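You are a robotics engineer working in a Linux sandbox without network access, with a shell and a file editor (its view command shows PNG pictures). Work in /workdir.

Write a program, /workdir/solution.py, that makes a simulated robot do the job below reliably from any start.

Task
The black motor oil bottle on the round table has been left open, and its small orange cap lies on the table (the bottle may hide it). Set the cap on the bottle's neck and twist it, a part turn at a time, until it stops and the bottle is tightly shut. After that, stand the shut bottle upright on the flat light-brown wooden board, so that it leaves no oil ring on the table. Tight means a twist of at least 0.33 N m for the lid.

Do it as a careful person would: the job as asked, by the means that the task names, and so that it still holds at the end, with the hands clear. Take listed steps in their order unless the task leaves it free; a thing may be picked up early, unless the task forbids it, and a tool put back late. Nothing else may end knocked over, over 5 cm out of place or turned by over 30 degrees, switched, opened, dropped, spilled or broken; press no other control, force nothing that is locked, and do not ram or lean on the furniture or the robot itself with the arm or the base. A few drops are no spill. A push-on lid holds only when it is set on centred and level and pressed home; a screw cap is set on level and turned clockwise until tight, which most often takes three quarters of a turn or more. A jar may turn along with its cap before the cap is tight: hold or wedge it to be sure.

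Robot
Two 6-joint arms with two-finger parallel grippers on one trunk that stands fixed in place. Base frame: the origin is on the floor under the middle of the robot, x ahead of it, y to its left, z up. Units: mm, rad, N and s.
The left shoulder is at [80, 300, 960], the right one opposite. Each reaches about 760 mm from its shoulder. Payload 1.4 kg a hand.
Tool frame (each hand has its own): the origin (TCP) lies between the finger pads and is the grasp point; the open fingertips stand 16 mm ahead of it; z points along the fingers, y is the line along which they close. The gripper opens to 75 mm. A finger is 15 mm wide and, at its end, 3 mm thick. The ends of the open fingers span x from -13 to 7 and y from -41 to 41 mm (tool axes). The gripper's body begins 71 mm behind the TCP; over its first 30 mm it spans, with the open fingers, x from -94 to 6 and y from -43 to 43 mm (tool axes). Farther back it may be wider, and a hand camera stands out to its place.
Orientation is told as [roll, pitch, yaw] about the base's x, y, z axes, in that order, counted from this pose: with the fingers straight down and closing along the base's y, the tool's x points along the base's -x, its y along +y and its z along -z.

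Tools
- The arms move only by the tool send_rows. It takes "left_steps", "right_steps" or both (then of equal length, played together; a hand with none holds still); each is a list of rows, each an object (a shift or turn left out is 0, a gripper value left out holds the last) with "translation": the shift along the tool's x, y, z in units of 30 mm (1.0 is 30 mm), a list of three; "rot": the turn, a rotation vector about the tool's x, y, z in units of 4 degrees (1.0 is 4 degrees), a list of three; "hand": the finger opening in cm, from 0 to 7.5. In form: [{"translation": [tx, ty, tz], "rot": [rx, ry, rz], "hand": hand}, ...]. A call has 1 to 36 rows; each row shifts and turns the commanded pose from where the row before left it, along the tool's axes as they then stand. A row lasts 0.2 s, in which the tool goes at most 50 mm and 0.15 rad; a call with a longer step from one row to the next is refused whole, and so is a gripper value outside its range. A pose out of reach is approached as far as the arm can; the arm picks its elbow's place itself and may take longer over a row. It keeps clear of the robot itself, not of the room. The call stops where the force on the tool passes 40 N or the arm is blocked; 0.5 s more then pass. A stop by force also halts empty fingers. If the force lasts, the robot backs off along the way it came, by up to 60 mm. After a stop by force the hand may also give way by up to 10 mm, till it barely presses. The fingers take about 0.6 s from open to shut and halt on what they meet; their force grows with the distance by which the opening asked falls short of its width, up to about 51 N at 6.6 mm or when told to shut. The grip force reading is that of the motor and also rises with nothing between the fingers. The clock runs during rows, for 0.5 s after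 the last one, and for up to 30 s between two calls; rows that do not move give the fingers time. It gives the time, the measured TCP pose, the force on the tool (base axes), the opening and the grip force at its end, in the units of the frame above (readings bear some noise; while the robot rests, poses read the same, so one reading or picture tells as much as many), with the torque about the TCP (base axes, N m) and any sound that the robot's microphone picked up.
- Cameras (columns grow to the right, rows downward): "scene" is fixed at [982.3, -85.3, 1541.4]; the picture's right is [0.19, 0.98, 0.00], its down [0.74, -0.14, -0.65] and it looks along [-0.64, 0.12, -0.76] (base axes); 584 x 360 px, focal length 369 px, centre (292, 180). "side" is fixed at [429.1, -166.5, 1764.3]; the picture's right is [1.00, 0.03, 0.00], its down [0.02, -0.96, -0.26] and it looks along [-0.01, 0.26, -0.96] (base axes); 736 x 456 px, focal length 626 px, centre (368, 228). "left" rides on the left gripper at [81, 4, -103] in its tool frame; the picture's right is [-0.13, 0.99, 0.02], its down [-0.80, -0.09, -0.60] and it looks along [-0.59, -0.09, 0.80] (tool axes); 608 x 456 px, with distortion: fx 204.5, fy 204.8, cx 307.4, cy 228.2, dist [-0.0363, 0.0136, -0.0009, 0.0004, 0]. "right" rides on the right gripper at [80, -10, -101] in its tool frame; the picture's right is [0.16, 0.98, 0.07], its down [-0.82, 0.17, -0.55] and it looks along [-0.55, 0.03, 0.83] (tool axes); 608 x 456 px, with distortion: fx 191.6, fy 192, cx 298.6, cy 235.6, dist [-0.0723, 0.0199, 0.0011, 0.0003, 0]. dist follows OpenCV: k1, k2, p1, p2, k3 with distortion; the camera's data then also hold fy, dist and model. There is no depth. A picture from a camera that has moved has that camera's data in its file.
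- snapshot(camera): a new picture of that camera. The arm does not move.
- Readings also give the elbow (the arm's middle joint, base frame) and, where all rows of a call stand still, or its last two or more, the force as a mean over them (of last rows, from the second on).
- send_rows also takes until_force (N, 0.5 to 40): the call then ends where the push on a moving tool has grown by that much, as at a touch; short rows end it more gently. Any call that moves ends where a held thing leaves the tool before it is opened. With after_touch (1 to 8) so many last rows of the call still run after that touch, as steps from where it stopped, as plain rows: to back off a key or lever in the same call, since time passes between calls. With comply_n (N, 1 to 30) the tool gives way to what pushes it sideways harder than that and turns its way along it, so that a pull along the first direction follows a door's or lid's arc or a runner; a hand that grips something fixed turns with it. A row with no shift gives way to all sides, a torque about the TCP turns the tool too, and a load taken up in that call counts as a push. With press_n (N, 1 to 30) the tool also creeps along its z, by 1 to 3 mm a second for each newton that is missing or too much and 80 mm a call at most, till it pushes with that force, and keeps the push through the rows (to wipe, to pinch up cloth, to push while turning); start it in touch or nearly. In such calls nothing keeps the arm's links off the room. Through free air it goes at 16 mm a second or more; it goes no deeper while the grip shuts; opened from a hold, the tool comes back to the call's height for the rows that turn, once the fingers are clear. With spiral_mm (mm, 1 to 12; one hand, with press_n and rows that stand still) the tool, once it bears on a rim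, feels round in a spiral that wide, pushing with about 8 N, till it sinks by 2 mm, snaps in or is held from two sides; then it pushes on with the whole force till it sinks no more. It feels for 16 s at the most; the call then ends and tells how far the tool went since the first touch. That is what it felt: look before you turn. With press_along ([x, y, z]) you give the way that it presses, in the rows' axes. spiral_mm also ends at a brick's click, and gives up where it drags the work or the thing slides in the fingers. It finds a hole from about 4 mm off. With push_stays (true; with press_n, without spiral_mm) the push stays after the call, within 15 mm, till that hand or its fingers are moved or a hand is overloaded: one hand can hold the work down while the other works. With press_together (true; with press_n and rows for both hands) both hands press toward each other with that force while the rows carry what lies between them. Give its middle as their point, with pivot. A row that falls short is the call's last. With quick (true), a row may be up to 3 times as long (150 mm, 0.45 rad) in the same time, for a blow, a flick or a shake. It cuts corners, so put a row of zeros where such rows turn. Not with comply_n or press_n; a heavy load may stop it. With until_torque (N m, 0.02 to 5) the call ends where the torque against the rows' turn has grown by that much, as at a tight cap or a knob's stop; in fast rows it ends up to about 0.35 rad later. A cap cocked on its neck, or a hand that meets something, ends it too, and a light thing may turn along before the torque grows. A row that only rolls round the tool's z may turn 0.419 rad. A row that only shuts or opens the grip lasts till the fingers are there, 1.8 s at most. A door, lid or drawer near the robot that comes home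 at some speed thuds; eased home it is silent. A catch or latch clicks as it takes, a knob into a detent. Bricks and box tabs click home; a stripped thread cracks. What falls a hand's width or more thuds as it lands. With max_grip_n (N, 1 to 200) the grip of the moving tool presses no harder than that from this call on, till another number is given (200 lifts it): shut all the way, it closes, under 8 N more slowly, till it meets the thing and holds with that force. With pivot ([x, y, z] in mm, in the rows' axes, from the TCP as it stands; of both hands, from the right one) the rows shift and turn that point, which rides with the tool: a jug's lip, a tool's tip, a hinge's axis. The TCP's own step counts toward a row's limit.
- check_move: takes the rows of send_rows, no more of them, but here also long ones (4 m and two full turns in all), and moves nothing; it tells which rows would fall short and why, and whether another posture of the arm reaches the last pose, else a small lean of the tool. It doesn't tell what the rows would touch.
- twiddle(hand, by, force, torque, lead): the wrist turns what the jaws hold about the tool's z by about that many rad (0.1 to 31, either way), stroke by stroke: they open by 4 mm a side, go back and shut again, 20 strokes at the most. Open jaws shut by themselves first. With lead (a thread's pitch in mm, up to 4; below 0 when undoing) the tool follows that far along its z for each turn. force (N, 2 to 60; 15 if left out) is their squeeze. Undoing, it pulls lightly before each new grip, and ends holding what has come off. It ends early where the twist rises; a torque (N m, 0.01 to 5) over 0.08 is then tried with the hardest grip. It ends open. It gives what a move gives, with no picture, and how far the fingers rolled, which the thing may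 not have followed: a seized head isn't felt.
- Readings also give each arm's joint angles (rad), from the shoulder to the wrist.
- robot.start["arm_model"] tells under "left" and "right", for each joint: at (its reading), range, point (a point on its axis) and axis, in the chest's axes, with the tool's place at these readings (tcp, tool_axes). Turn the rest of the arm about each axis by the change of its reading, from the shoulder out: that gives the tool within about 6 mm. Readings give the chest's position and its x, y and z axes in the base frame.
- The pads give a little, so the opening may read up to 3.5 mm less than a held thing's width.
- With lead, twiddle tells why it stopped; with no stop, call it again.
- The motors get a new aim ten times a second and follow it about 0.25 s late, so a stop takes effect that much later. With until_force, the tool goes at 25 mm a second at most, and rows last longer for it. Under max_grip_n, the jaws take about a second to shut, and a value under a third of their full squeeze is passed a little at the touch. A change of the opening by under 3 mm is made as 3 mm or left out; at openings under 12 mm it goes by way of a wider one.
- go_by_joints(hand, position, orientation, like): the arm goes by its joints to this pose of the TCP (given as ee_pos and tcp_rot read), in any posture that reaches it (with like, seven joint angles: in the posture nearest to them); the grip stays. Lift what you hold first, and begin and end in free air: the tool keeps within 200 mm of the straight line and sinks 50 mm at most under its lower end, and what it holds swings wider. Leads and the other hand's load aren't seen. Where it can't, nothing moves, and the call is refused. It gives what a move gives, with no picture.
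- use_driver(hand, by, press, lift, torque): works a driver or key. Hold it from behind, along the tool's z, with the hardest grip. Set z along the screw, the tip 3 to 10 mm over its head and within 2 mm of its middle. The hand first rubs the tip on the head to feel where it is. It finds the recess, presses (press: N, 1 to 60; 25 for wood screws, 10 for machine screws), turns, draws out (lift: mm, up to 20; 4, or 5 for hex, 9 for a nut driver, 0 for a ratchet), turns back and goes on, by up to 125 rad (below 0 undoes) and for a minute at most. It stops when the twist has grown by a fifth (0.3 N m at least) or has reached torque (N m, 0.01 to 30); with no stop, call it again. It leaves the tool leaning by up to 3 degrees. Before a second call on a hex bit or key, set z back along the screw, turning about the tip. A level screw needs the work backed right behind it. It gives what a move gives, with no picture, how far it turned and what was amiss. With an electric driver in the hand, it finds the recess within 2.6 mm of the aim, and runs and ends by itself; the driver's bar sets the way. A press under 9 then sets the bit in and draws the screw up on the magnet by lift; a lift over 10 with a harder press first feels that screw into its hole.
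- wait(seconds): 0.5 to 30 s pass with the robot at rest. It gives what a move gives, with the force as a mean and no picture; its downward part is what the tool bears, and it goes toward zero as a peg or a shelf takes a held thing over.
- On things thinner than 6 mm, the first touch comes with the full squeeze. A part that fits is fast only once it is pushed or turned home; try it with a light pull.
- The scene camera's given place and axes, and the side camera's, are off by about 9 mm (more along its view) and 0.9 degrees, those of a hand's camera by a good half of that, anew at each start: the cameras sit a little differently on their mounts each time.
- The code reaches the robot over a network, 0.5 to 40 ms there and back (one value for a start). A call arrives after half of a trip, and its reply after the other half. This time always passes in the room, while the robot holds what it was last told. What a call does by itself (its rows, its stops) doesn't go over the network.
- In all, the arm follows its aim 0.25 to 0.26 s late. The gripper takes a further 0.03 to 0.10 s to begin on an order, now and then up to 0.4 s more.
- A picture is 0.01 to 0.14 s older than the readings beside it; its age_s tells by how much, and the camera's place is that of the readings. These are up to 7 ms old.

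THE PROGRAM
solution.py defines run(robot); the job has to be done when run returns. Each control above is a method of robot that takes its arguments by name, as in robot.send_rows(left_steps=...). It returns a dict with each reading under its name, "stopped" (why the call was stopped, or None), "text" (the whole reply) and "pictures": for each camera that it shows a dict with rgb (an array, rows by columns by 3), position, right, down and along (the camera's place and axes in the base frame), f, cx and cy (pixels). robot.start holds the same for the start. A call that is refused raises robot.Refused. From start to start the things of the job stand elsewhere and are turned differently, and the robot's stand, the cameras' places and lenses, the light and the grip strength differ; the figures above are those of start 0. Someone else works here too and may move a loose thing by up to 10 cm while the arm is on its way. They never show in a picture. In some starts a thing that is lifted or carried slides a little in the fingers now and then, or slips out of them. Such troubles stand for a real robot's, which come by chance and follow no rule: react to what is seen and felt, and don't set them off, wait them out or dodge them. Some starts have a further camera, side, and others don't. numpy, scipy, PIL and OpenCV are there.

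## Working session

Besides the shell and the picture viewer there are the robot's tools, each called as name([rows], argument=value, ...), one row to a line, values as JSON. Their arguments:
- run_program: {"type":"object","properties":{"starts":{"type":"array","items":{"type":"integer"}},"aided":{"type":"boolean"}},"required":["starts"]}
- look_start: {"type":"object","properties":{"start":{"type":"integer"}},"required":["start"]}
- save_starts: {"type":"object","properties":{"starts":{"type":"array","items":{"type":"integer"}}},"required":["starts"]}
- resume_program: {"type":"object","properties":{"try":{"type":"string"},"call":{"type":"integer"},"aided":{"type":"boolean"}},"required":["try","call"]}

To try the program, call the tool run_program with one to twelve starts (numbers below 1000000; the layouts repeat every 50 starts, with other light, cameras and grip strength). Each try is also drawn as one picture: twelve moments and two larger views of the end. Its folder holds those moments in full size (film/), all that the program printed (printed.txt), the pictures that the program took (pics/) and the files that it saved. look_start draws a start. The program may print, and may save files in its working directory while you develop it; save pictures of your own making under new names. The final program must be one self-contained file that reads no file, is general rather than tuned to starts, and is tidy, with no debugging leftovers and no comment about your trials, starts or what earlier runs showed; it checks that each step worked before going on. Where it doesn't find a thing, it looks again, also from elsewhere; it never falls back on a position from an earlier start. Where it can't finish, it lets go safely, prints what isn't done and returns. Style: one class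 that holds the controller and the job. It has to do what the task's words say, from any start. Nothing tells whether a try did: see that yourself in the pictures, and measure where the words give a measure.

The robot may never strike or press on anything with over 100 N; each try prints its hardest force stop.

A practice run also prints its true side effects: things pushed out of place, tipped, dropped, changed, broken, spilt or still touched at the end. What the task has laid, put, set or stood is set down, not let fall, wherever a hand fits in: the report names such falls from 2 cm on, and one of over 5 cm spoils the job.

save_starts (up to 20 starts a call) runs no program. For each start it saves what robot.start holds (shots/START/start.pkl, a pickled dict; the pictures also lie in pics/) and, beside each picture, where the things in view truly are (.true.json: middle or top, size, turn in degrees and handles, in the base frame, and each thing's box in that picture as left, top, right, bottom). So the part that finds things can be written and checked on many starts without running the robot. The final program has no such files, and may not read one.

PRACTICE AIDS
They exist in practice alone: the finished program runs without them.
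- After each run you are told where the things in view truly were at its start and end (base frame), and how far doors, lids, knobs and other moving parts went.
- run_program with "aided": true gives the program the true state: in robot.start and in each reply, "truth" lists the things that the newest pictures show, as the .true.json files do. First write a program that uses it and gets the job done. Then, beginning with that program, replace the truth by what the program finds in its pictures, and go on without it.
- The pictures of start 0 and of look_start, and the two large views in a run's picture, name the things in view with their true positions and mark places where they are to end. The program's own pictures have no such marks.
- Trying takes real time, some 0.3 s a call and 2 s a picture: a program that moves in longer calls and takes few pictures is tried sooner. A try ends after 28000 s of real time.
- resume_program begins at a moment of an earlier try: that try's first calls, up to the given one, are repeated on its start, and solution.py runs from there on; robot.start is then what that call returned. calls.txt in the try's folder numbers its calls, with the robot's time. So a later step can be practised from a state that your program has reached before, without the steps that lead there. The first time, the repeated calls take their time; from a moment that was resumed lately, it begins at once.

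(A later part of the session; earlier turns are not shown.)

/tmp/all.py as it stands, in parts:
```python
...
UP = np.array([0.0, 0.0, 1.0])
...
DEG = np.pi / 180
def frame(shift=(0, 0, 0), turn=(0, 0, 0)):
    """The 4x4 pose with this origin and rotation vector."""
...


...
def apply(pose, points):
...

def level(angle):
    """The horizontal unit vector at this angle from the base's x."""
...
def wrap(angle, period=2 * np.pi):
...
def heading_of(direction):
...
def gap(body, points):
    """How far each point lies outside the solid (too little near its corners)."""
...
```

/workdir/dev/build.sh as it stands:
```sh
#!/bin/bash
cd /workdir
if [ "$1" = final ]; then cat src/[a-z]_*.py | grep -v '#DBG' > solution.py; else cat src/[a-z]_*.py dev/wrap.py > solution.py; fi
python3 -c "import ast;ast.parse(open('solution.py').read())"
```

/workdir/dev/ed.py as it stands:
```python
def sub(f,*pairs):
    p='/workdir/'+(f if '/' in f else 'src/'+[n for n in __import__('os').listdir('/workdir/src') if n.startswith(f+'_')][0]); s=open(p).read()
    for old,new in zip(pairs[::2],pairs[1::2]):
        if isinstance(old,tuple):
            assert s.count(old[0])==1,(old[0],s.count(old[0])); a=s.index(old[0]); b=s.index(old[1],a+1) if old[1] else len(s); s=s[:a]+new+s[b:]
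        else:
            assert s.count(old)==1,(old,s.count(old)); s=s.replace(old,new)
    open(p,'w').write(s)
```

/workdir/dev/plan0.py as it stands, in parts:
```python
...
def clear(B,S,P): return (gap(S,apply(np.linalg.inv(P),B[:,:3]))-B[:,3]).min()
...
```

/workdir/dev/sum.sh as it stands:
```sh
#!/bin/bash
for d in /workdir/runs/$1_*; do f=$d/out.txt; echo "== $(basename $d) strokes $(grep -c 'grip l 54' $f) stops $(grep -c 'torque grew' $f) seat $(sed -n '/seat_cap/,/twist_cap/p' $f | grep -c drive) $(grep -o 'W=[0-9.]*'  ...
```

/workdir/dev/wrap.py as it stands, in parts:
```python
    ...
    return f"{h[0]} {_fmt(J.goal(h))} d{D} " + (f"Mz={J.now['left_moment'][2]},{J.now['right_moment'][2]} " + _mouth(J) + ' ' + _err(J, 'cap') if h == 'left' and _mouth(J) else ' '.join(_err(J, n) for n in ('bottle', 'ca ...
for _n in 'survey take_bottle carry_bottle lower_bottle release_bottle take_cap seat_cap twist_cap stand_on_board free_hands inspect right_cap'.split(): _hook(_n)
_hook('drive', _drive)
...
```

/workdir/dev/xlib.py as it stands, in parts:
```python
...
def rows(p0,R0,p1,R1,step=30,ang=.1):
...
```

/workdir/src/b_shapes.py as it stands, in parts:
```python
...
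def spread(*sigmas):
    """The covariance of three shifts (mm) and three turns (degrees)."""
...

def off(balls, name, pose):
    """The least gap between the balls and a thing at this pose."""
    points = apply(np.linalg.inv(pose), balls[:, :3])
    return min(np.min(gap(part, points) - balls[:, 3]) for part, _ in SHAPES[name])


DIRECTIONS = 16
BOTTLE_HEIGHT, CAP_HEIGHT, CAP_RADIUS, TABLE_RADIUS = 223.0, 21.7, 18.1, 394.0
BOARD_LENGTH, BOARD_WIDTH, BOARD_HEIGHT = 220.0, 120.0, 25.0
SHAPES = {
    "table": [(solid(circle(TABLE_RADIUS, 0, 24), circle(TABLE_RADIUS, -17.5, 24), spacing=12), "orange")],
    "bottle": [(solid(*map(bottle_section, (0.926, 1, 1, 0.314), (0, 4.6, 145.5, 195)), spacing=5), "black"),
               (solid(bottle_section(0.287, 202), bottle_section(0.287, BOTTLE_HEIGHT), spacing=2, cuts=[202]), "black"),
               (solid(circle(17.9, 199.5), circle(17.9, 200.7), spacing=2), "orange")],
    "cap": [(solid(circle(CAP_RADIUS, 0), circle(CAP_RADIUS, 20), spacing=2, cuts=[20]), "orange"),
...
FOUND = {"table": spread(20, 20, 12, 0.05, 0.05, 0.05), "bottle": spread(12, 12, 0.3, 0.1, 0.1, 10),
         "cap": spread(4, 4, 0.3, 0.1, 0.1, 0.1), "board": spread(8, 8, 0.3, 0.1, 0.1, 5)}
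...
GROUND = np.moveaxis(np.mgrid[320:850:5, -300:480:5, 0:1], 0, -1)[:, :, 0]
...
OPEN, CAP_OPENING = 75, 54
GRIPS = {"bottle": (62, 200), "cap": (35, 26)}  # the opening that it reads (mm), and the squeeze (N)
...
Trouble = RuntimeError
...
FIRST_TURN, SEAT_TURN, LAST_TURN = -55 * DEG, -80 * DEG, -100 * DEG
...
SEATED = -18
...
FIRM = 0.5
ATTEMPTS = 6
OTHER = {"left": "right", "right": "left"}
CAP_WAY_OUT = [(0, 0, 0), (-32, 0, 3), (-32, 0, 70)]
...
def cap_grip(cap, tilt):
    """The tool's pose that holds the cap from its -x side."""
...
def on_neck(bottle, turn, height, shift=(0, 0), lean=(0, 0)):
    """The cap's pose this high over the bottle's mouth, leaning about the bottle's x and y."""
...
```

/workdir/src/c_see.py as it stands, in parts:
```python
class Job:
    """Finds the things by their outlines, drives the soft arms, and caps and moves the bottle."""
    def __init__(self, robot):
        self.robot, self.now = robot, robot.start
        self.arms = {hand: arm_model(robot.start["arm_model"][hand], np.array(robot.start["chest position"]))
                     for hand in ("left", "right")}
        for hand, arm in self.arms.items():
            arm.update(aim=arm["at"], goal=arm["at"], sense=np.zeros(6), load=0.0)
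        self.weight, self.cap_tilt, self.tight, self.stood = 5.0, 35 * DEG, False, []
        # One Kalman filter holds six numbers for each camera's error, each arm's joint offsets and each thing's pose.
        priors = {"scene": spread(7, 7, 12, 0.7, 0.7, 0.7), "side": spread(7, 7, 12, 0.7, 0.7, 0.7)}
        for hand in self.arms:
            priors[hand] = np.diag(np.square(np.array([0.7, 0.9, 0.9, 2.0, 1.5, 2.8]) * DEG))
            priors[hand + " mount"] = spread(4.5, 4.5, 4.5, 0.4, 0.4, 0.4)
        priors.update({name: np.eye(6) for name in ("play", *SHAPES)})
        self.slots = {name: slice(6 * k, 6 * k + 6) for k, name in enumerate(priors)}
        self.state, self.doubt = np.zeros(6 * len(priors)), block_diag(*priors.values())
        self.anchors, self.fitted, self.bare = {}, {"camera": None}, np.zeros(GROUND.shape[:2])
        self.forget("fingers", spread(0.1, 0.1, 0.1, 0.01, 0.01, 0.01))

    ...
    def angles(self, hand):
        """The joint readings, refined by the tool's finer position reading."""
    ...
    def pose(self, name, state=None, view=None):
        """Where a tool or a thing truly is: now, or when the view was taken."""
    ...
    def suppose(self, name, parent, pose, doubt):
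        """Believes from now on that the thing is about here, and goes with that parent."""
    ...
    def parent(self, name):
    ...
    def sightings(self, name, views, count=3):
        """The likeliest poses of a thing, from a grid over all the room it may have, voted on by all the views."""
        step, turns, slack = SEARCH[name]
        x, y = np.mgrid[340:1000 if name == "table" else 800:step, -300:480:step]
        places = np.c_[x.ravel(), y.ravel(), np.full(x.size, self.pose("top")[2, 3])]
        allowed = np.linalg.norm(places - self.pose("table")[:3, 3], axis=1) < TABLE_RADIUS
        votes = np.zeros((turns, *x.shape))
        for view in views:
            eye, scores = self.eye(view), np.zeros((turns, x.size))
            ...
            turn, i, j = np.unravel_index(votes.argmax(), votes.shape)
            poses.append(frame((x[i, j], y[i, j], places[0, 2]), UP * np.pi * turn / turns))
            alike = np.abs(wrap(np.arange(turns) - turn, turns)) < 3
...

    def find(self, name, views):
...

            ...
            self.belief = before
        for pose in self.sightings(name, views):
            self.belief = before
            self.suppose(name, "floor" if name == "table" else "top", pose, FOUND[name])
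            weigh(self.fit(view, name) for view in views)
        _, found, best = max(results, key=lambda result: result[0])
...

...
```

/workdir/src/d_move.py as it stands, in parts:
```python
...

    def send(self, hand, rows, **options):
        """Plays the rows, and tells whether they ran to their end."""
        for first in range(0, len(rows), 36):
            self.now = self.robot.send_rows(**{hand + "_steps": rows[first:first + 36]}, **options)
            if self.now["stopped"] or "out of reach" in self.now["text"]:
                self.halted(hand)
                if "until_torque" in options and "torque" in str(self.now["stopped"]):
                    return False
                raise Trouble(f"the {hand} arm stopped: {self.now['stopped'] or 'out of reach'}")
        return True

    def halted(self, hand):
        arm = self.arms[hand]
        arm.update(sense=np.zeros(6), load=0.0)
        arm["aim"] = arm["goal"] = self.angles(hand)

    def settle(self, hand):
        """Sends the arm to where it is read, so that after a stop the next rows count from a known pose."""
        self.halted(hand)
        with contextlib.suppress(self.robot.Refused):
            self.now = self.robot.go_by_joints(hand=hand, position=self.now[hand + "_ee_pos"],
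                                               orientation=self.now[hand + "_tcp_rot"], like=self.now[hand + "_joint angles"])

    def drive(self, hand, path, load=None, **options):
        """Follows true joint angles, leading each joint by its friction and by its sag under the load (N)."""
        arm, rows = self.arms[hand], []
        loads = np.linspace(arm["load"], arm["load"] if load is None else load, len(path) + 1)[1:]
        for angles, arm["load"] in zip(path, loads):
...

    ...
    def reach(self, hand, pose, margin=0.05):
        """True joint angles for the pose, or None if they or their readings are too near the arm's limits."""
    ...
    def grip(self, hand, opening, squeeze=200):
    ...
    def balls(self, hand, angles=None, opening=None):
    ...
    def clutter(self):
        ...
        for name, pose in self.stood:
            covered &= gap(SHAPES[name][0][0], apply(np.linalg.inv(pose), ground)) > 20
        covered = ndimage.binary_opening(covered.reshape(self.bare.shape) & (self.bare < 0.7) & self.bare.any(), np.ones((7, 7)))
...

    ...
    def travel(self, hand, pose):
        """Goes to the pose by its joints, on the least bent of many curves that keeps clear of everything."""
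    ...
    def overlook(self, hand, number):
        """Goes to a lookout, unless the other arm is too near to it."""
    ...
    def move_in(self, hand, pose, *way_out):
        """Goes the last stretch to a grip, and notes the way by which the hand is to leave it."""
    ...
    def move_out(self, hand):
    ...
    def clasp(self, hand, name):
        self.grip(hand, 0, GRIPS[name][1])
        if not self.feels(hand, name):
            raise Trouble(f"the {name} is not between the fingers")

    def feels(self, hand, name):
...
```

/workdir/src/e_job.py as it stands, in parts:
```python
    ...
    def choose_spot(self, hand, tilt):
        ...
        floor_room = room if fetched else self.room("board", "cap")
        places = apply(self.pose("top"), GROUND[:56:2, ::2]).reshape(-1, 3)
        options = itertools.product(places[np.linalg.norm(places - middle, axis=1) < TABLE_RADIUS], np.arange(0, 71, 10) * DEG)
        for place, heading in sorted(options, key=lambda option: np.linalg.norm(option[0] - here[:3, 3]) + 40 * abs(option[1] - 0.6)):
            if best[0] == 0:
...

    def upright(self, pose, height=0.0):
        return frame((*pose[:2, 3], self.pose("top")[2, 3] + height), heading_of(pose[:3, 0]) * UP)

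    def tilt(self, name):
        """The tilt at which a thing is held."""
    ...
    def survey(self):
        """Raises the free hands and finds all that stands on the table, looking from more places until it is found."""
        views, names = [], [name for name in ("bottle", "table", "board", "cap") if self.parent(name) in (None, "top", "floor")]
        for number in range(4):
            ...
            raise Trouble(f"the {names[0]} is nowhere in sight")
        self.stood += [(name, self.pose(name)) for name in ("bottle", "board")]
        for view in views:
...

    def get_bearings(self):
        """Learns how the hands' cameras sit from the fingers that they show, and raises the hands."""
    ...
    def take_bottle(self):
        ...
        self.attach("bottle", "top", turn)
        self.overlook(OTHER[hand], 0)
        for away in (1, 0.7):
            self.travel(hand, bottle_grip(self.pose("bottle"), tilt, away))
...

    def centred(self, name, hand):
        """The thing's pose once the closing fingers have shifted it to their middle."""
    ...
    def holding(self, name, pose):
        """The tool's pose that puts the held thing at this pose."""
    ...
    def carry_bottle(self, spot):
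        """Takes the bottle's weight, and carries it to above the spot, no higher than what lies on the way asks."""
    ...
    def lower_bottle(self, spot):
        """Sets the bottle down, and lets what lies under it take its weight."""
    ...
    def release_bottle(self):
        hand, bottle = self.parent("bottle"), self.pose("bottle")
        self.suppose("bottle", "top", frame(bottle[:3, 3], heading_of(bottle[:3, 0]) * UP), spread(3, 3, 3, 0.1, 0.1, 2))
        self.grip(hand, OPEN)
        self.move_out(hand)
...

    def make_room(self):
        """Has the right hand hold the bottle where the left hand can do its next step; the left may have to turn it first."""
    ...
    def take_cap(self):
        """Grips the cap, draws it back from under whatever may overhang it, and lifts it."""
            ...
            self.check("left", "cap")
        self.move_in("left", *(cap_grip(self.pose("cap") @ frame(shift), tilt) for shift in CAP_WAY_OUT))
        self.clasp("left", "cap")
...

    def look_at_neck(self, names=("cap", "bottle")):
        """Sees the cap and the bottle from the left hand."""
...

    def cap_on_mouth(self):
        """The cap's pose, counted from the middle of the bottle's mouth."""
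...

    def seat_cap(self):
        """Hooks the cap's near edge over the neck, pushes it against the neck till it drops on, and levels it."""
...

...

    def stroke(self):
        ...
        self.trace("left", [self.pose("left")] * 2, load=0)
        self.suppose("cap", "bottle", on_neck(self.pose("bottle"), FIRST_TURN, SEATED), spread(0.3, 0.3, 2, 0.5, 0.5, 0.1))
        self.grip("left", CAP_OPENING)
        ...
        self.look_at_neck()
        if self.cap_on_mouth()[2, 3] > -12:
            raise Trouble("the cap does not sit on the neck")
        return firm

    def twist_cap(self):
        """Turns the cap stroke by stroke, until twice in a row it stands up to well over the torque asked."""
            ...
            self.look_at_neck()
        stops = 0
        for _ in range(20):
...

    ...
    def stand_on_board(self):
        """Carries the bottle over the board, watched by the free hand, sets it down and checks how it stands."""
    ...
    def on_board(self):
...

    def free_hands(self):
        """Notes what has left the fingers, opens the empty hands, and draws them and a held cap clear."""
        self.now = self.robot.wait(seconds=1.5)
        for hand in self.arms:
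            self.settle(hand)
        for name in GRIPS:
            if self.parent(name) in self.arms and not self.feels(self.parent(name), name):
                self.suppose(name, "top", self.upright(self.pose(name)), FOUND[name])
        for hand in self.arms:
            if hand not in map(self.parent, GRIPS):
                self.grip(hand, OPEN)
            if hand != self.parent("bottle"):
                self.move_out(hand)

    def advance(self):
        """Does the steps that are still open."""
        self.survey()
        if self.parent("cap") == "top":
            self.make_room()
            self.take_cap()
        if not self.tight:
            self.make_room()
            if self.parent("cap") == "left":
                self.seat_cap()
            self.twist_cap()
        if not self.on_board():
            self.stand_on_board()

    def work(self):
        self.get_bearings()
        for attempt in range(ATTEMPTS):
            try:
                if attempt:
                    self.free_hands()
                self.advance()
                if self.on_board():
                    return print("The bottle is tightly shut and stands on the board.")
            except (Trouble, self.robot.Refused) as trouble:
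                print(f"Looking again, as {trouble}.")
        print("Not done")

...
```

```bash
cd /workdir/dev; python3 - <<'E'
from ed import sub
sub('d',
('    def send(self','    def drive(self'),
'''    def send(self, hand, rows, **options):
        """Plays the rows, and tells whether they ran to their end; only a stop by torque is no trouble."""
        for first in range(0, len(rows), 36):
            self.now = self.robot.send_rows(**{hand + "_steps": rows[first:first + 36]}, **options)
            reason = self.now["stopped"] or "out of reach" in self.now["text"] and "fell short"
            if reason and "until_torque" in options and "torque" in reason:
                self.halted(hand)
                return False
            if reason:
                self.settle(hand)
                raise Trouble(f"the {hand} arm {reason}")
        return True

    def halted(self, hand):
        arm = self.arms[hand]
        arm.update(sense=np.zeros(6), load=0.0)
        arm["aim"] = arm["goal"] = self.angles(hand)

    def settle(self, hand):
        """Sends the arm to where it comes to rest, so that after a stop the next rows count from a known pose."""
        self.now = self.robot.wait(seconds=1.5)
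        self.halted(hand)
        position, orientation, like = (self.now[hand + key] for key in ("_ee_pos", "_tcp_rot", "_joint angles"))
        with contextlib.suppress(self.robot.Refused):
            self.now = self.robot.go_by_joints(hand=hand, position=position, orientation=orientation, like=like)

''',
'        self.grip(hand, 0, GRIPS[name][1])\n','        width, squeeze = GRIPS[name]\n        self.grip(hand, width - 10, squeeze)\n')
sub('c',
'''        places = np.c_[x.ravel(), y.ravel(), np.full(x.size, self.pose("top")[2, 3])]
''','''        places = np.c_[x.ravel(), y.ravel(), np.full(x.size, self.pose("top")[2, 3])]
        if name in GRIPS and "board" in self.anchors:
            places[outside(places + 10 * UP, "board", self.pose("board")) < 0, 2] += BOARD_HEIGHT
''',
'frame((x[i, j], y[i, j], places[0, 2]), UP * np.pi * turn / turns)','frame(places.reshape(*x.shape, 3)[i, j], UP * np.pi * turn / turns)',
'''        for pose in self.sightings(name, views):
            self.belief = before
            self.suppose(name, "floor" if name == "table" else "top", pose, FOUND[name])
''','''        guesses = [("floor" if name == "table" else "top", pose, FOUND[name]) for pose in self.sightings(name, views)]
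        if name == "cap" and "bottle" in self.anchors:
            guesses.append(("bottle", on_neck(self.pose("bottle"), SEAT_TURN, -12), spread(1, 1, 6, 2, 2, 0.1)))
        for guess in guesses:
            self.belief = before
            self.suppose(name, *guess)
''')
sub('b',('def off(balls','DIRECTIONS = 16'),
'''def outside(points, name, pose):
    """How far each point lies outside a thing at this pose."""
    return np.min([gap(part, apply(np.linalg.inv(pose), points)) for part, _ in SHAPES[name]], axis=0)


def off(balls, name, pose):
    """The least gap between the balls and a thing at this pose."""
    return np.min(outside(balls[:, :3], name, pose) - balls[:, 3])


''','ATTEMPTS = 6','ATTEMPTS = 10')
sub('d','gap(SHAPES[name][0][0], apply(np.linalg.inv(pose), ground)) > 20','outside(ground, name, pose) > 20')
sub('e',
'if self.parent(name) in (None, "top", "floor")]','if self.parent(name) not in self.arms]',
'''        hand, bottle = self.parent("bottle"), self.pose("bottle")
''','''        hand, bottle = self.parent("bottle"), self.pose("bottle")
        self.overlook(OTHER[hand], 0)
''',
('        self.move_in("left", *(cap_grip(self.pose("cap") @ frame(shift), tilt) for','    def look_at_neck'),
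'''        self.pick_cap(CAP_WAY_OUT)

    def pick_cap(self, way_out):
        self.move_in("left", *(cap_grip(self.pose("cap") @ frame(shift), self.cap_tilt) for shift in way_out))
        self.clasp("left", "cap")
        self.suppose("cap", "left", self.centred("cap", "left"), spread(1.5, 0.4, 1.5, 1, 2, 0.1))
        self.move_out("left")

    def put_cap_down(self):
        """Sets the held cap on the nearest free part of the table."""
        room = self.room("board", "bottle", "right")
        for place in self.places(self.pose("cap"), 80):
            cap = frame(place, heading_of(place - self.arms["left"]["point"][0]) * UP)
            stops = [self.holding("cap", cap @ frame(shift)) for shift in CAP_WAY_OUT]
            path = [self.reach("left", stop) for stop in stops]
            if all(angles is not None and min(room(self.balls("left", angles, OPEN))) > 15 for angles in path):
                self.travel("left", stops[-1])
                self.move_in("left", *stops)
                self.suppose("cap", "top", cap, FOUND["cap"])
                self.grip("left", CAP_OPENING)
                return self.move_out("left")
        raise Trouble("there is no free place for the cap")

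''',
'''        places = apply(self.pose("top"), GROUND[:56:2, ::2]).reshape(-1, 3)
        options = itertools.product(places[np.linalg.norm(places - middle, axis=1) < TABLE_RADIUS], np.arange(0, 71, 10) * DEG)
''','''        options = itertools.product(self.places(here, 0), np.arange(0, 71, 10) * DEG)
''',
'''    def upright(self''','''    def places(self, near, margin):
        """Places on the robot's side of the table, at least so far from its edge, the nearest to this pose first."""
        places = apply(self.pose("top"), GROUND[:56:2, ::2]).reshape(-1, 3)
        places = places[np.linalg.norm(places - self.pose("table")[:3, 3], axis=1) < TABLE_RADIUS - margin]
        return places[np.argsort(np.linalg.norm(places - near[:3, 3], axis=1))]

    def upright(self''',
'''    def seat_cap(self):''','''    def seated(self):
        """Whether the cap is down on the neck, and level."""
        cap = self.cap_on_mouth()
        return cap[2, 3] < -12 and cap[2, 2] > np.cos(6 * DEG)

    def seat_cap(self):''',
'on_neck(self.pose("bottle"), FIRST_TURN, SEATED), spread(0.3','on_neck(self.pose("bottle"), SEAT_TURN, SEATED), spread(0.3',
'        if self.cap_on_mouth()[2, 3] > -12:\n','        if not self.seated():\n',
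('    def twist_cap(self)','        stops = 0'),
'''    def return_to_cap(self):
        """Brings the left hand back to the cap on the neck, and lifts it off if it does not sit right."""
        self.grip("left", CAP_OPENING)
        self.travel("left", cap_grip(on_neck(self.pose("bottle"), SEAT_TURN, 25), self.cap_tilt))
        self.look_at_neck()
        if not self.seated():
            self.pick_cap([0 * UP, 25 * UP])

    def twist_cap(self):
        """Turns the cap stroke by stroke, until twice in a row it stands up to well over the torque asked."""
''',
('    def free_hands(self)',None),
'''    def free_hands(self):
        """Notes what has left the fingers, opens the empty hands, and draws them and a held cap clear."""
        for name in GRIPS:
            if self.parent(name) in self.arms and not self.feels(self.parent(name), name):
                self.suppose(name, "top", self.upright(self.pose(name)), FOUND[name])
        for hand in self.arms:
            if hand not in map(self.parent, GRIPS):
                self.grip(hand, OPEN)
            if hand != self.parent("bottle"):
                self.move_out(hand)

    def undone(self):
        """The steps that are still open."""
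        steps = {"set the cap on the neck": self.parent("cap") == "bottle", "twist it tight": self.tight,
                 "stand the bottle on the board": self.on_board()}
        return [step for step, done in steps.items() if not done]

    def advance(self):
        """Does the steps that are still open."""
        self.survey()
        if self.parent("cap") == "left" and abs(self.tilt("cap") - self.cap_tilt) > 4 * DEG:
            self.put_cap_down()
        if self.parent("cap") == "top":
            self.make_room()
            self.take_cap()
        if not self.tight:
            self.make_room()
            if self.parent("cap") == "bottle":
                self.return_to_cap()
            if self.parent("cap") == "left":
                self.seat_cap()
            self.twist_cap()
        if not self.on_board():
            self.stand_on_board()

    @contextlib.contextmanager
    def attempt(self):
        """Lets a trouble end the steps inside, and no more."""
        try:
            yield
        except (Trouble, self.robot.Refused) as trouble:
            print(f"Trouble: {trouble}.")

    def withdraw(self):
        """Sets down whatever is still held, and takes the hands away."""
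        with self.attempt():
            if self.parent("cap") == "left":
                self.put_cap_down()
        with self.attempt():
            if self.parent("bottle") in self.arms:
                if self.arms[self.parent("bottle")]["load"]:
                    self.carry_bottle(self.last_stand)
                    self.lower_bottle(self.last_stand)
                self.release_bottle()
        for hand in self.arms:
            with self.attempt():
                if hand != self.parent("bottle"):
                    self.overlook(hand, 0)

    def work(self):
        with self.attempt():
            self.get_bearings()
        for _ in range(ATTEMPTS):
            with self.attempt():
                self.advance()
                if not self.undone():
                    self.withdraw()
                    return print("The bottle is tightly shut and stands on the board.")
            with self.attempt():
                self.free_hands()
        self.withdraw()
        print("Not done:", ", ".join(self.undone() or ["make sure of the result"]))


def run(robot):
    Job(robot).work()
''',
'''        self.stood += [(name''','''        self.tight &= self.parent("cap") == "bottle"
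        self.stood += [(name''',
'''        self.overlook(OTHER[hand], 0)
        room = self.room(*(name''','''        if not self.arms[hand]["load"]:
            self.last_stand = here
        self.overlook(OTHER[hand], 0)
        room = self.room(*(name''')
sub('c','self.weight, self.cap_tilt, self.tight, self.stood = 5.0, 35 * DEG, False, []','self.weight, self.cap_tilt, self.tight, self.stood, self.last_stand = 5.0, 35 * DEG, False, [], None')
sub('dev/wrap.py','inspect right_cap','put_cap_down return_to_cap withdraw')
sub('dev/sum.sh','^Look|','^Trouble|')
E
./build.sh
```

```text
(no output)
```

run_program(starts=[5,6,7,8,9,10,11,13,15,16], aided=true)

```text
start 5: the program ran to its end; ended at 360 s after 161 calls; force stops 0; side effects: none; picture: runs/024_start5/film.png
truly, at the start (base frame, mm): motor oil bottle middle [440.0, 145.0, 846.0], turned -45.0 degrees; teak step middle [592.0, -8.0, 747.0], turned 51.0 degrees; lid middle [572.0, 163.0, 745.0], turned -28.0 degrees; rag bundle middle [644.0, 401.0, 817.0]; trash bag roll middle [676.0, 310.0, 809.0], turned -78.0 degrees; rag box middle [662.0, 355.0, 796.0], turned -79.0 degrees; red caulk gun rod middle [724.0, 130.0, 764.0], slid to -0.0 (shut 0.0, open 160.0)
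truly, at the end (base frame, mm): motor oil bottle middle [587.0, -11.0, 871.0], turned 50.0 degrees; teak step middle [592.0, -8.0, 747.0], turned 51.0 degrees; lid middle [587.0, -11.0, 975.0], turned 54.0 degrees; rag bundle middle [644.0, 401.0, 817.0]; rag box middle [662.0, 355.0, 796.0], turned -79.0 degrees; trash bag roll middle [676.0, 310.0, 809.0], turned -78.0 degrees
truly, parts that move: red caulk gun rod slides from 0 (shut) to 160 (open) mm: -0 at the start, -0 to -0 on the way, -0 at the end; red caulk gun trigger turns from 0 (shut) to 24 (open) degrees: -0 at the start, -0 to -0 on the way, -0 at the end

start 6: the program ran to its end; ended at 309 s after 139 calls; force stops 0; side effects: none; picture: runs/024_start6/film.png
truly, at the start (base frame, mm): motor oil bottle middle [502.0, 73.0, 847.0], turned -108.0 degrees; teak step middle [612.0, -6.0, 748.0], turned 49.0 degrees; lid middle [598.0, 179.0, 746.0], turned 3.0 degrees; rag bundle middle [678.0, 400.0, 818.0]; trash bag roll middle [709.0, 307.0, 812.0], turned -81.0 degrees; rag box middle [696.0, 354.0, 799.0], turned -81.0 degrees; red caulk gun rod middle [748.0, 127.0, 765.0], slid to -0.0 (shut 0.0, open 160.0)
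truly, at the end (base frame, mm): motor oil bottle middle [608.0, -12.0, 872.0], turned -132.0 degrees; teak step middle [612.0, -6.0, 748.0], turned 49.0 degrees; lid middle [608.0, -12.0, 976.0], turned 79.0 degrees; rag bundle middle [678.0, 400.0, 818.0]; rag box middle [696.0, 354.0, 799.0], turned -81.0 degrees; trash bag roll middle [709.0, 307.0, 812.0], turned -81.0 degrees
truly, parts that move: red caulk gun rod slides from 0 (shut) to 160 (open) mm: -0 at the start, -0 to -0 on the way, -0 at the end; red caulk gun trigger turns from 0 (shut) to 24 (open) degrees: -0 at the start, -0 to -0 on the way, -0 at the end

start 7: the program ran to its end; ended at 322 s after 149 calls; force stops 0; side effects: none; picture: runs/024_start7/film.png
truly, at the start (base frame, mm): motor oil bottle middle [425.0, 56.0, 843.0], turned -152.0 degrees; teak step middle [548.0, -81.0, 744.0], turned 40.0 degrees; rag bundle middle [682.0, 309.0, 815.0]; lid middle [573.0, 80.0, 743.0], turned -86.0 degrees; rag box middle [689.0, 261.0, 791.0], turned -90.0 degrees; trash bag roll middle [694.0, 215.0, 803.0], turned -90.0 degrees; service leaflet middle [741.0, -226.0, 732.0], its own corners [[675.0, -124.0, 732.0], [622.0, -253.0, 732.0], [807.0, -329.0, 732.0], [860.0, -199.0, 732.0]], 100% lying open; chuck key middle [716.0, -120.0, 740.0], turned 150.0 degrees; red caulk gun trigger middle [737.0, -85.0, 762.0], turned to -0.0 degrees (shut 0.0, open 24.0); red caulk gun rod middle [704.0, 28.0, 762.0], slid to -0.0 (shut 0.0, open 160.0)
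truly, at the end (base frame, mm): motor oil bottle middle [550.0, -85.0, 868.0], turned -140.0 degrees; teak step middle [548.0, -81.0, 744.0], turned 40.0 degrees; lid middle [550.0, -85.0, 972.0], turned -9.0 degrees; rag bundle middle [682.0, 309.0, 815.0]
truly, parts that move: red caulk gun trigger turns from 0 (shut) to 24 (open) degrees: -0 at the start, -0 to -0 on the way, -0 at the end; red caulk gun rod slides from 0 (shut) to 160 (open) mm: -0 at the start, -0 to 0.6 on the way, 0.6 at the end

start 8: the program ran to its end; ended at 325 s after 148 calls; force stops 0; side effects: none; picture: runs/024_start8/film.png
truly, at the start (base frame, mm): motor oil bottle middle [455.0, 107.0, 843.0], turned -3.0 degrees; teak step middle [539.0, -147.0, 744.0], turned -138.0 degrees; rag bundle middle [652.0, 306.0, 815.0]; rag box middle [664.0, 259.0, 790.0], turned -83.0 degrees; trash bag roll middle [674.0, 216.0, 802.0], turned -83.0 degrees; lid middle [577.0, 80.0, 743.0], turned -57.0 degrees; chuck key middle [736.0, -116.0, 740.0], turned 157.0 degrees; service leaflet middle [773.0, -218.0, 732.0], its own corners [[695.0, -125.0, 732.0], [658.0, -260.0, 732.0], [851.0, -312.0, 732.0], [888.0, -177.0, 732.0]], 100% lying open; red caulk gun rod middle [705.0, 31.0, 762.0], slid to -0.0 (shut 0.0, open 160.0); red caulk gun trigger middle [751.0, -77.0, 762.0], turned to -0.0 degrees (shut 0.0, open 24.0)
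truly, at the end (base frame, mm): motor oil bottle middle [539.0, -147.0, 868.0], turned 42.0 degrees; teak step middle [539.0, -147.0, 744.0], turned -138.0 degrees; lid middle [539.0, -147.0, 972.0], turned 31.0 degrees; rag bundle middle [652.0, 306.0, 815.0]; rag box middle [664.0, 259.0, 790.0], turned -83.0 degrees; trash bag roll middle [674.0, 216.0, 802.0], turned -83.0 degrees
truly, parts that move: red caulk gun rod slides from 0 (shut) to 160 (open) mm: -0 at the start, -0 to -0 on the way, 0 at the end; red caulk gun trigger turns from 0 (shut) to 24 (open) degrees: -0 at the start, -0 to -0 on the way, -0 at the end

start 9: the program ran to its end; ended at 515 s after 238 calls; force stops 0; side effects: none; picture: runs/024_start9/film.png
truly, at the start (base frame, mm): motor oil bottle middle [551.0, 73.0, 843.0], turned 95.0 degrees; teak step middle [632.0, -42.0, 744.0], turned 46.0 degrees; rag bundle middle [718.0, 361.0, 815.0]; lid middle [647.0, 127.0, 742.0], turned -43.0 degrees; rag box middle [734.0, 315.0, 795.0], turned -84.0 degrees; trash bag roll middle [744.0, 267.0, 808.0], turned -83.0 degrees
truly, at the end (base frame, mm): motor oil bottle middle [632.0, -48.0, 868.0], turned -135.0 degrees; teak step middle [632.0, -42.0, 744.0], turned 46.0 degrees; lid middle [632.0, -48.0, 972.0], turned 37.0 degrees; rag bundle middle [718.0, 361.0, 815.0]
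truly, parts that move: red caulk gun rod slides from 0 (shut) to 160 (open) mm: -0 at the start, -0 to 0.3 on the way, 0.3 at the end; red caulk gun trigger turns from 0 (shut) to 24 (open) degrees: -0 at the start, -0 to -0 on the way, -0 at the end

start 10: the program ran to its end; ended at 320 s after 150 calls; force stops 0; side effects: none; picture: runs/024_start10/film.png
truly, at the start (base frame, mm): motor oil bottle middle [531.0, 71.0, 849.0], turned -96.0 degrees; teak step middle [614.0, -27.0, 750.0], turned 51.0 degrees; rag bundle middle [672.0, 381.0, 821.0]; lid middle [615.0, 145.0, 748.0], turned -57.0 degrees; rag box middle [691.0, 336.0, 801.0], turned -80.0 degrees; trash bag roll middle [704.0, 288.0, 815.0], turned -79.0 degrees; red caulk gun rod middle [748.0, 110.0, 767.0], slid to -0.0 (shut 0.0, open 160.0)
truly, at the end (base frame, mm): motor oil bottle middle [617.0, -32.0, 874.0], turned -130.0 degrees; teak step middle [614.0, -27.0, 750.0], turned 51.0 degrees; lid middle [617.0, -32.0, 978.0], turned 20.0 degrees; rag bundle middle [672.0, 381.0, 821.0]; rag box middle [691.0, 336.0, 801.0], turned -80.0 degrees; trash bag roll middle [704.0, 288.0, 815.0], turned -79.0 degrees
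truly, parts that move: red caulk gun rod slides from 0 (shut) to 160 (open) mm: -0 at the start, -0 to 0.4 on the way, 0.4 at the end; red caulk gun trigger turns from 0 (shut) to 24 (open) degrees: -0 at the start, -0 to -0 on the way, -0 at the end

start 11: the program ran to its end; ended at 318 s after 151 calls; force stops 0; side effects: none; picture: runs/024_start11/film.png
truly, at the start (base frame, mm): motor oil bottle middle [483.0, 179.0, 844.0], turned -146.0 degrees; teak step middle [599.0, 16.0, 745.0], turned 49.0 degrees; lid middle [583.0, 190.0, 744.0], turned -70.0 degrees; rag bundle middle [669.0, 423.0, 816.0]; trash bag roll middle [696.0, 331.0, 806.0], turned -81.0 degrees; rag box middle [684.0, 377.0, 793.0], turned -81.0 degrees; red caulk gun rod middle [736.0, 149.0, 763.0], slid to -0.0 (shut 0.0, open 160.0)
truly, at the end (base frame, mm): motor oil bottle middle [599.0, 14.0, 869.0], turned -131.0 degrees; teak step middle [599.0, 16.0, 745.0], turned 49.0 degrees; rag bundle middle [669.0, 423.0, 816.0]; lid middle [599.0, 14.0, 973.0], turned 6.0 degrees; trash bag roll middle [696.0, 331.0, 806.0], turned -81.0 degrees; rag box middle [684.0, 377.0, 793.0], turned -81.0 degrees
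truly, parts that move: red caulk gun rod slides from 0 (shut) to 160 (open) mm: -0 at the start, -0 to -0 on the way, -0 at the end; red caulk gun trigger turns from 0 (shut) to 24 (open) degrees: -0 at the start, -0 to -0 on the way, -0 at the end

start 13: the program ran to its end; ended at 413 s after 189 calls; force stops 0; side effects: none; picture: runs/024_start13/film.png
truly, at the start (base frame, mm): motor oil bottle middle [511.0, 218.0, 846.0], turned 148.0 degrees; teak step middle [640.0, 16.0, 747.0], turned 52.0 degrees; lid middle [625.0, 186.0, 745.0], turned -38.0 degrees; rag bundle middle [689.0, 426.0, 817.0]; trash bag roll middle [722.0, 335.0, 809.0], turned -78.0 degrees; rag box middle [708.0, 380.0, 796.0], turned -78.0 degrees; red caulk gun rod middle [771.0, 156.0, 764.0], slid to -0.0 (shut 0.0, open 160.0)
truly, at the end (base frame, mm): motor oil bottle middle [638.0, 14.0, 871.0], turned -129.0 degrees; teak step middle [640.0, 16.0, 747.0], turned 52.0 degrees; rag bundle middle [689.0, 426.0, 817.0]; lid middle [637.0, 14.0, 975.0], turned 41.0 degrees; trash bag roll middle [722.0, 335.0, 809.0], turned -78.0 degrees; rag box middle [708.0, 380.0, 796.0], turned -78.0 degrees
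truly, parts that move: red caulk gun rod slides from 0 (shut) to 160 (open) mm: -0 at the start, -0 to 0.1 on the way, 0.1 at the end; red caulk gun trigger turns from 0 (shut) to 24 (open) degrees: -0 at the start, -0 to -0 on the way, -0 at the end

start 15: the program ran to its end; ended at 323 s after 151 calls; force stops 0; side effects: none; picture: runs/024_start15/film.png
truly, at the start (base frame, mm): motor oil bottle middle [426.0, 72.0, 838.0], turned 45.0 degrees; teak step middle [542.0, -36.0, 739.0], turned 45.0 degrees; lid middle [539.0, 149.0, 737.0], turned -92.0 degrees; rag bundle middle [636.0, 365.0, 809.0]; rag box middle [651.0, 318.0, 790.0], turned -85.0 degrees; trash bag roll middle [660.0, 269.0, 804.0], turned -85.0 degrees; red caulk gun rod middle [687.0, 87.0, 756.0], slid to -0.0 (shut 0.0, open 160.0); service leaflet middle [748.0, -162.0, 727.0], its own corners [[672.0, -67.0, 727.0], [632.0, -201.0, 727.0], [823.0, -258.0, 727.0], [864.0, -124.0, 726.0]], 100% lying open; chuck key middle [713.0, -59.0, 734.0], turned 155.0 degrees
truly, at the end (base frame, mm): motor oil bottle middle [540.0, -32.0, 863.0], turned 47.0 degrees; teak step middle [542.0, -36.0, 739.0], turned 45.0 degrees; lid middle [540.0, -32.0, 967.0], turned -11.0 degrees; rag bundle middle [636.0, 365.0, 809.0]; rag box middle [651.0, 318.0, 790.0], turned -85.0 degrees; trash bag roll middle [660.0, 269.0, 804.0], turned -85.0 degrees
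truly, parts that move: red caulk gun rod slides from 0 (shut) to 160 (open) mm: -0 at the start, -0 to -0 on the way, -0 at the end; red caulk gun trigger turns from 0 (shut) to 24 (open) degrees: -0 at the start, -0 to -0 on the way, -0 at the end

start 16: the program ran to its end; ended at 314 s after 148 calls; force stops 0; side effects: none; picture: runs/024_start16/film.png
truly, at the start (base frame, mm): motor oil bottle middle [448.0, 125.0, 833.0], turned -120.0 degrees; teak step middle [584.0, 33.0, 734.0], turned 50.0 degrees; lid middle [567.0, 203.0, 732.0], turned -32.0 degrees; trash bag roll middle [679.0, 346.0, 800.0], turned -80.0 degrees; rag bundle middle [647.0, 440.0, 804.0]; rag box middle [666.0, 394.0, 786.0], turned -80.0 degrees; red caulk gun rod middle [720.0, 167.0, 751.0], slid to -0.0 (shut 0.0, open 160.0)
truly, at the end (base frame, mm): motor oil bottle middle [580.0, 33.0, 858.0], turned -131.0 degrees; teak step middle [584.0, 33.0, 734.0], turned 50.0 degrees; rag bundle middle [647.0, 440.0, 804.0]; lid middle [580.0, 33.0, 962.0], turned 42.0 degrees; trash bag roll middle [679.0, 346.0, 800.0], turned -80.0 degrees; rag box middle [666.0, 394.0, 786.0], turned -80.0 degrees
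truly, parts that move: red caulk gun rod slides from 0 (shut) to 160 (open) mm: -0 at the start, -0 to -0 on the way, -0 at the end; red caulk gun trigger turns from 0 (shut) to 24 (open) degrees: -0 at the start, -0 to -0 on the way, -0 at the end
```

```bash
cd /workdir/dev; ./sum.sh 024
```

```text
== 024_start10 strokes 9 stops 2 seat 14 W=6.6
The bottle is tightly shut and stands on the board.
END 319.5 bottle@[617 -32 874]y-130t0 e[-7 1 -2]-1 cap@[617 -32 978]y20t0 e[-7 0 -1] board@[614 -27 750]y51t0 e[-6 1 -4]-0 cpu 37
== 024_start11 strokes 9 stops 2 seat 14 W=6.2
The bottle is tightly shut and stands on the board.
END 317.7 bottle@[599 14 869]y-131t0 e[3 11 -3]+0 cap@[599 14 973]y6t0 e[3 11 1] board@[599 16 745]y49t0 e[2 11 -3]+1 cpu 37
== 024_start13 strokes 9 stops 2 seat 12 W=5.6
   !135 stopped in row 12 (right hand): the held thing left the tool; the commanded pose is now the measured one
Trouble: the right arm stopped in row 12 (right hand): the held thing left the tool; the commanded pose is now the measured one.
The bottle is tightly shut and stands on the board.
END 412.9 bottle@[638 14 871]y-129t0 e[2 8 1]-0 cap@[637 14 975]y41t0 e[3 8 2] board@[640 16 747]y52t0 e[3 9 0]+0 cpu 55
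== 024_start15 strokes 9 stops 2 seat 14 W=6.4
The bottle is tightly shut and stands on the board.
END 323.2 bottle@[540 -32 863]y47t0 e[0 -7 -2]-1 cap@[540 -32 967]y-11t0 e[-1 -7 1] board@[542 -36 739]y45t0 e[0 -10 -2]-1 cpu 39
== 024_start16 strokes 9 stops 2 seat 14 W=6.6
The bottle is tightly shut and stands on the board.
END 314.4 bottle@[580 33 858]y-131t0 e[1 -1 0]-0 cap@[580 33 962]y42t0 e[1 -1 2] board@[584 33 734]y50t0 e[1 -1 -1]-1 cpu 37
== 024_start5 strokes 9 stops 2 seat 14 W=5.3
The bottle is tightly shut and stands on the board.
END 359.6 bottle@[587 -11 871]y50t0 e[8 2 -4]+1 cap@[587 -11 975]y54t0 e[8 2 -2] board@[592 -8 747]y51t0 e[9 1 -4]+0 cpu 40
== 024_start6 strokes 9 stops 2 seat 14 W=5.5
The bottle is tightly shut and stands on the board.
END 309.2 bottle@[608 -12 872]y-132t0 e[3 1 -1]+1 cap@[608 -12 976]y79t0 e[2 1 0] board@[612 -6 748]y49t0 e[2 0 -4]+0 cpu 36
== 024_start7 strokes 9 stops 2 seat 14 W=6.5
The bottle is tightly shut and stands on the board.
END 322.1 bottle@[550 -85 868]y-140t0 e[-4 -5 -1]+2 cap@[550 -85 972]y-9t0 e[-4 -5 1] board@[548 -81 744]y40t0 e[-3 -8 -1]-0 cpu 40
== 024_start8 strokes 9 stops 2 seat 14 W=6.4
The bottle is tightly shut and stands on the board.
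END 324.9 bottle@[539 -147 868]y42t0 e[1 5 -3]-1 cap@[539 -147 972]y31t0 e[2 5 -2] board@[539 -147 744]y-138t0 e[2 5 -5]+1 cpu 41
== 024_start9 strokes 9 stops 2 seat 26 W=6.4
   !25 stopped in row 3 (right hand): the held thing left the tool; the commanded pose is now the measured one
   !27 stopped (right hand): the held thing left the tool; the commanded pose is now the measured one
Trouble: the right arm stopped in row 3 (right hand): the held thing left the tool; the commanded pose is now the measured one.
   !74 stopped in row 9 (right hand): the held thing left the tool; the commanded pose is now the measured one
Trouble: the right arm stopped in row 9 (right hand): the held thing left the tool; the commanded pose is now the measured one.
The bottle is tightly shut and stands on the board.
END 515.4 bottle@[632 -48 868]y-135t0 e[1 -2 -1]-1 cap@[632 -48 972]y37t0 e[1 -2 0] board@[632 -42 744]y46t0 e[2 -2 -3]+0 cpu 70
```

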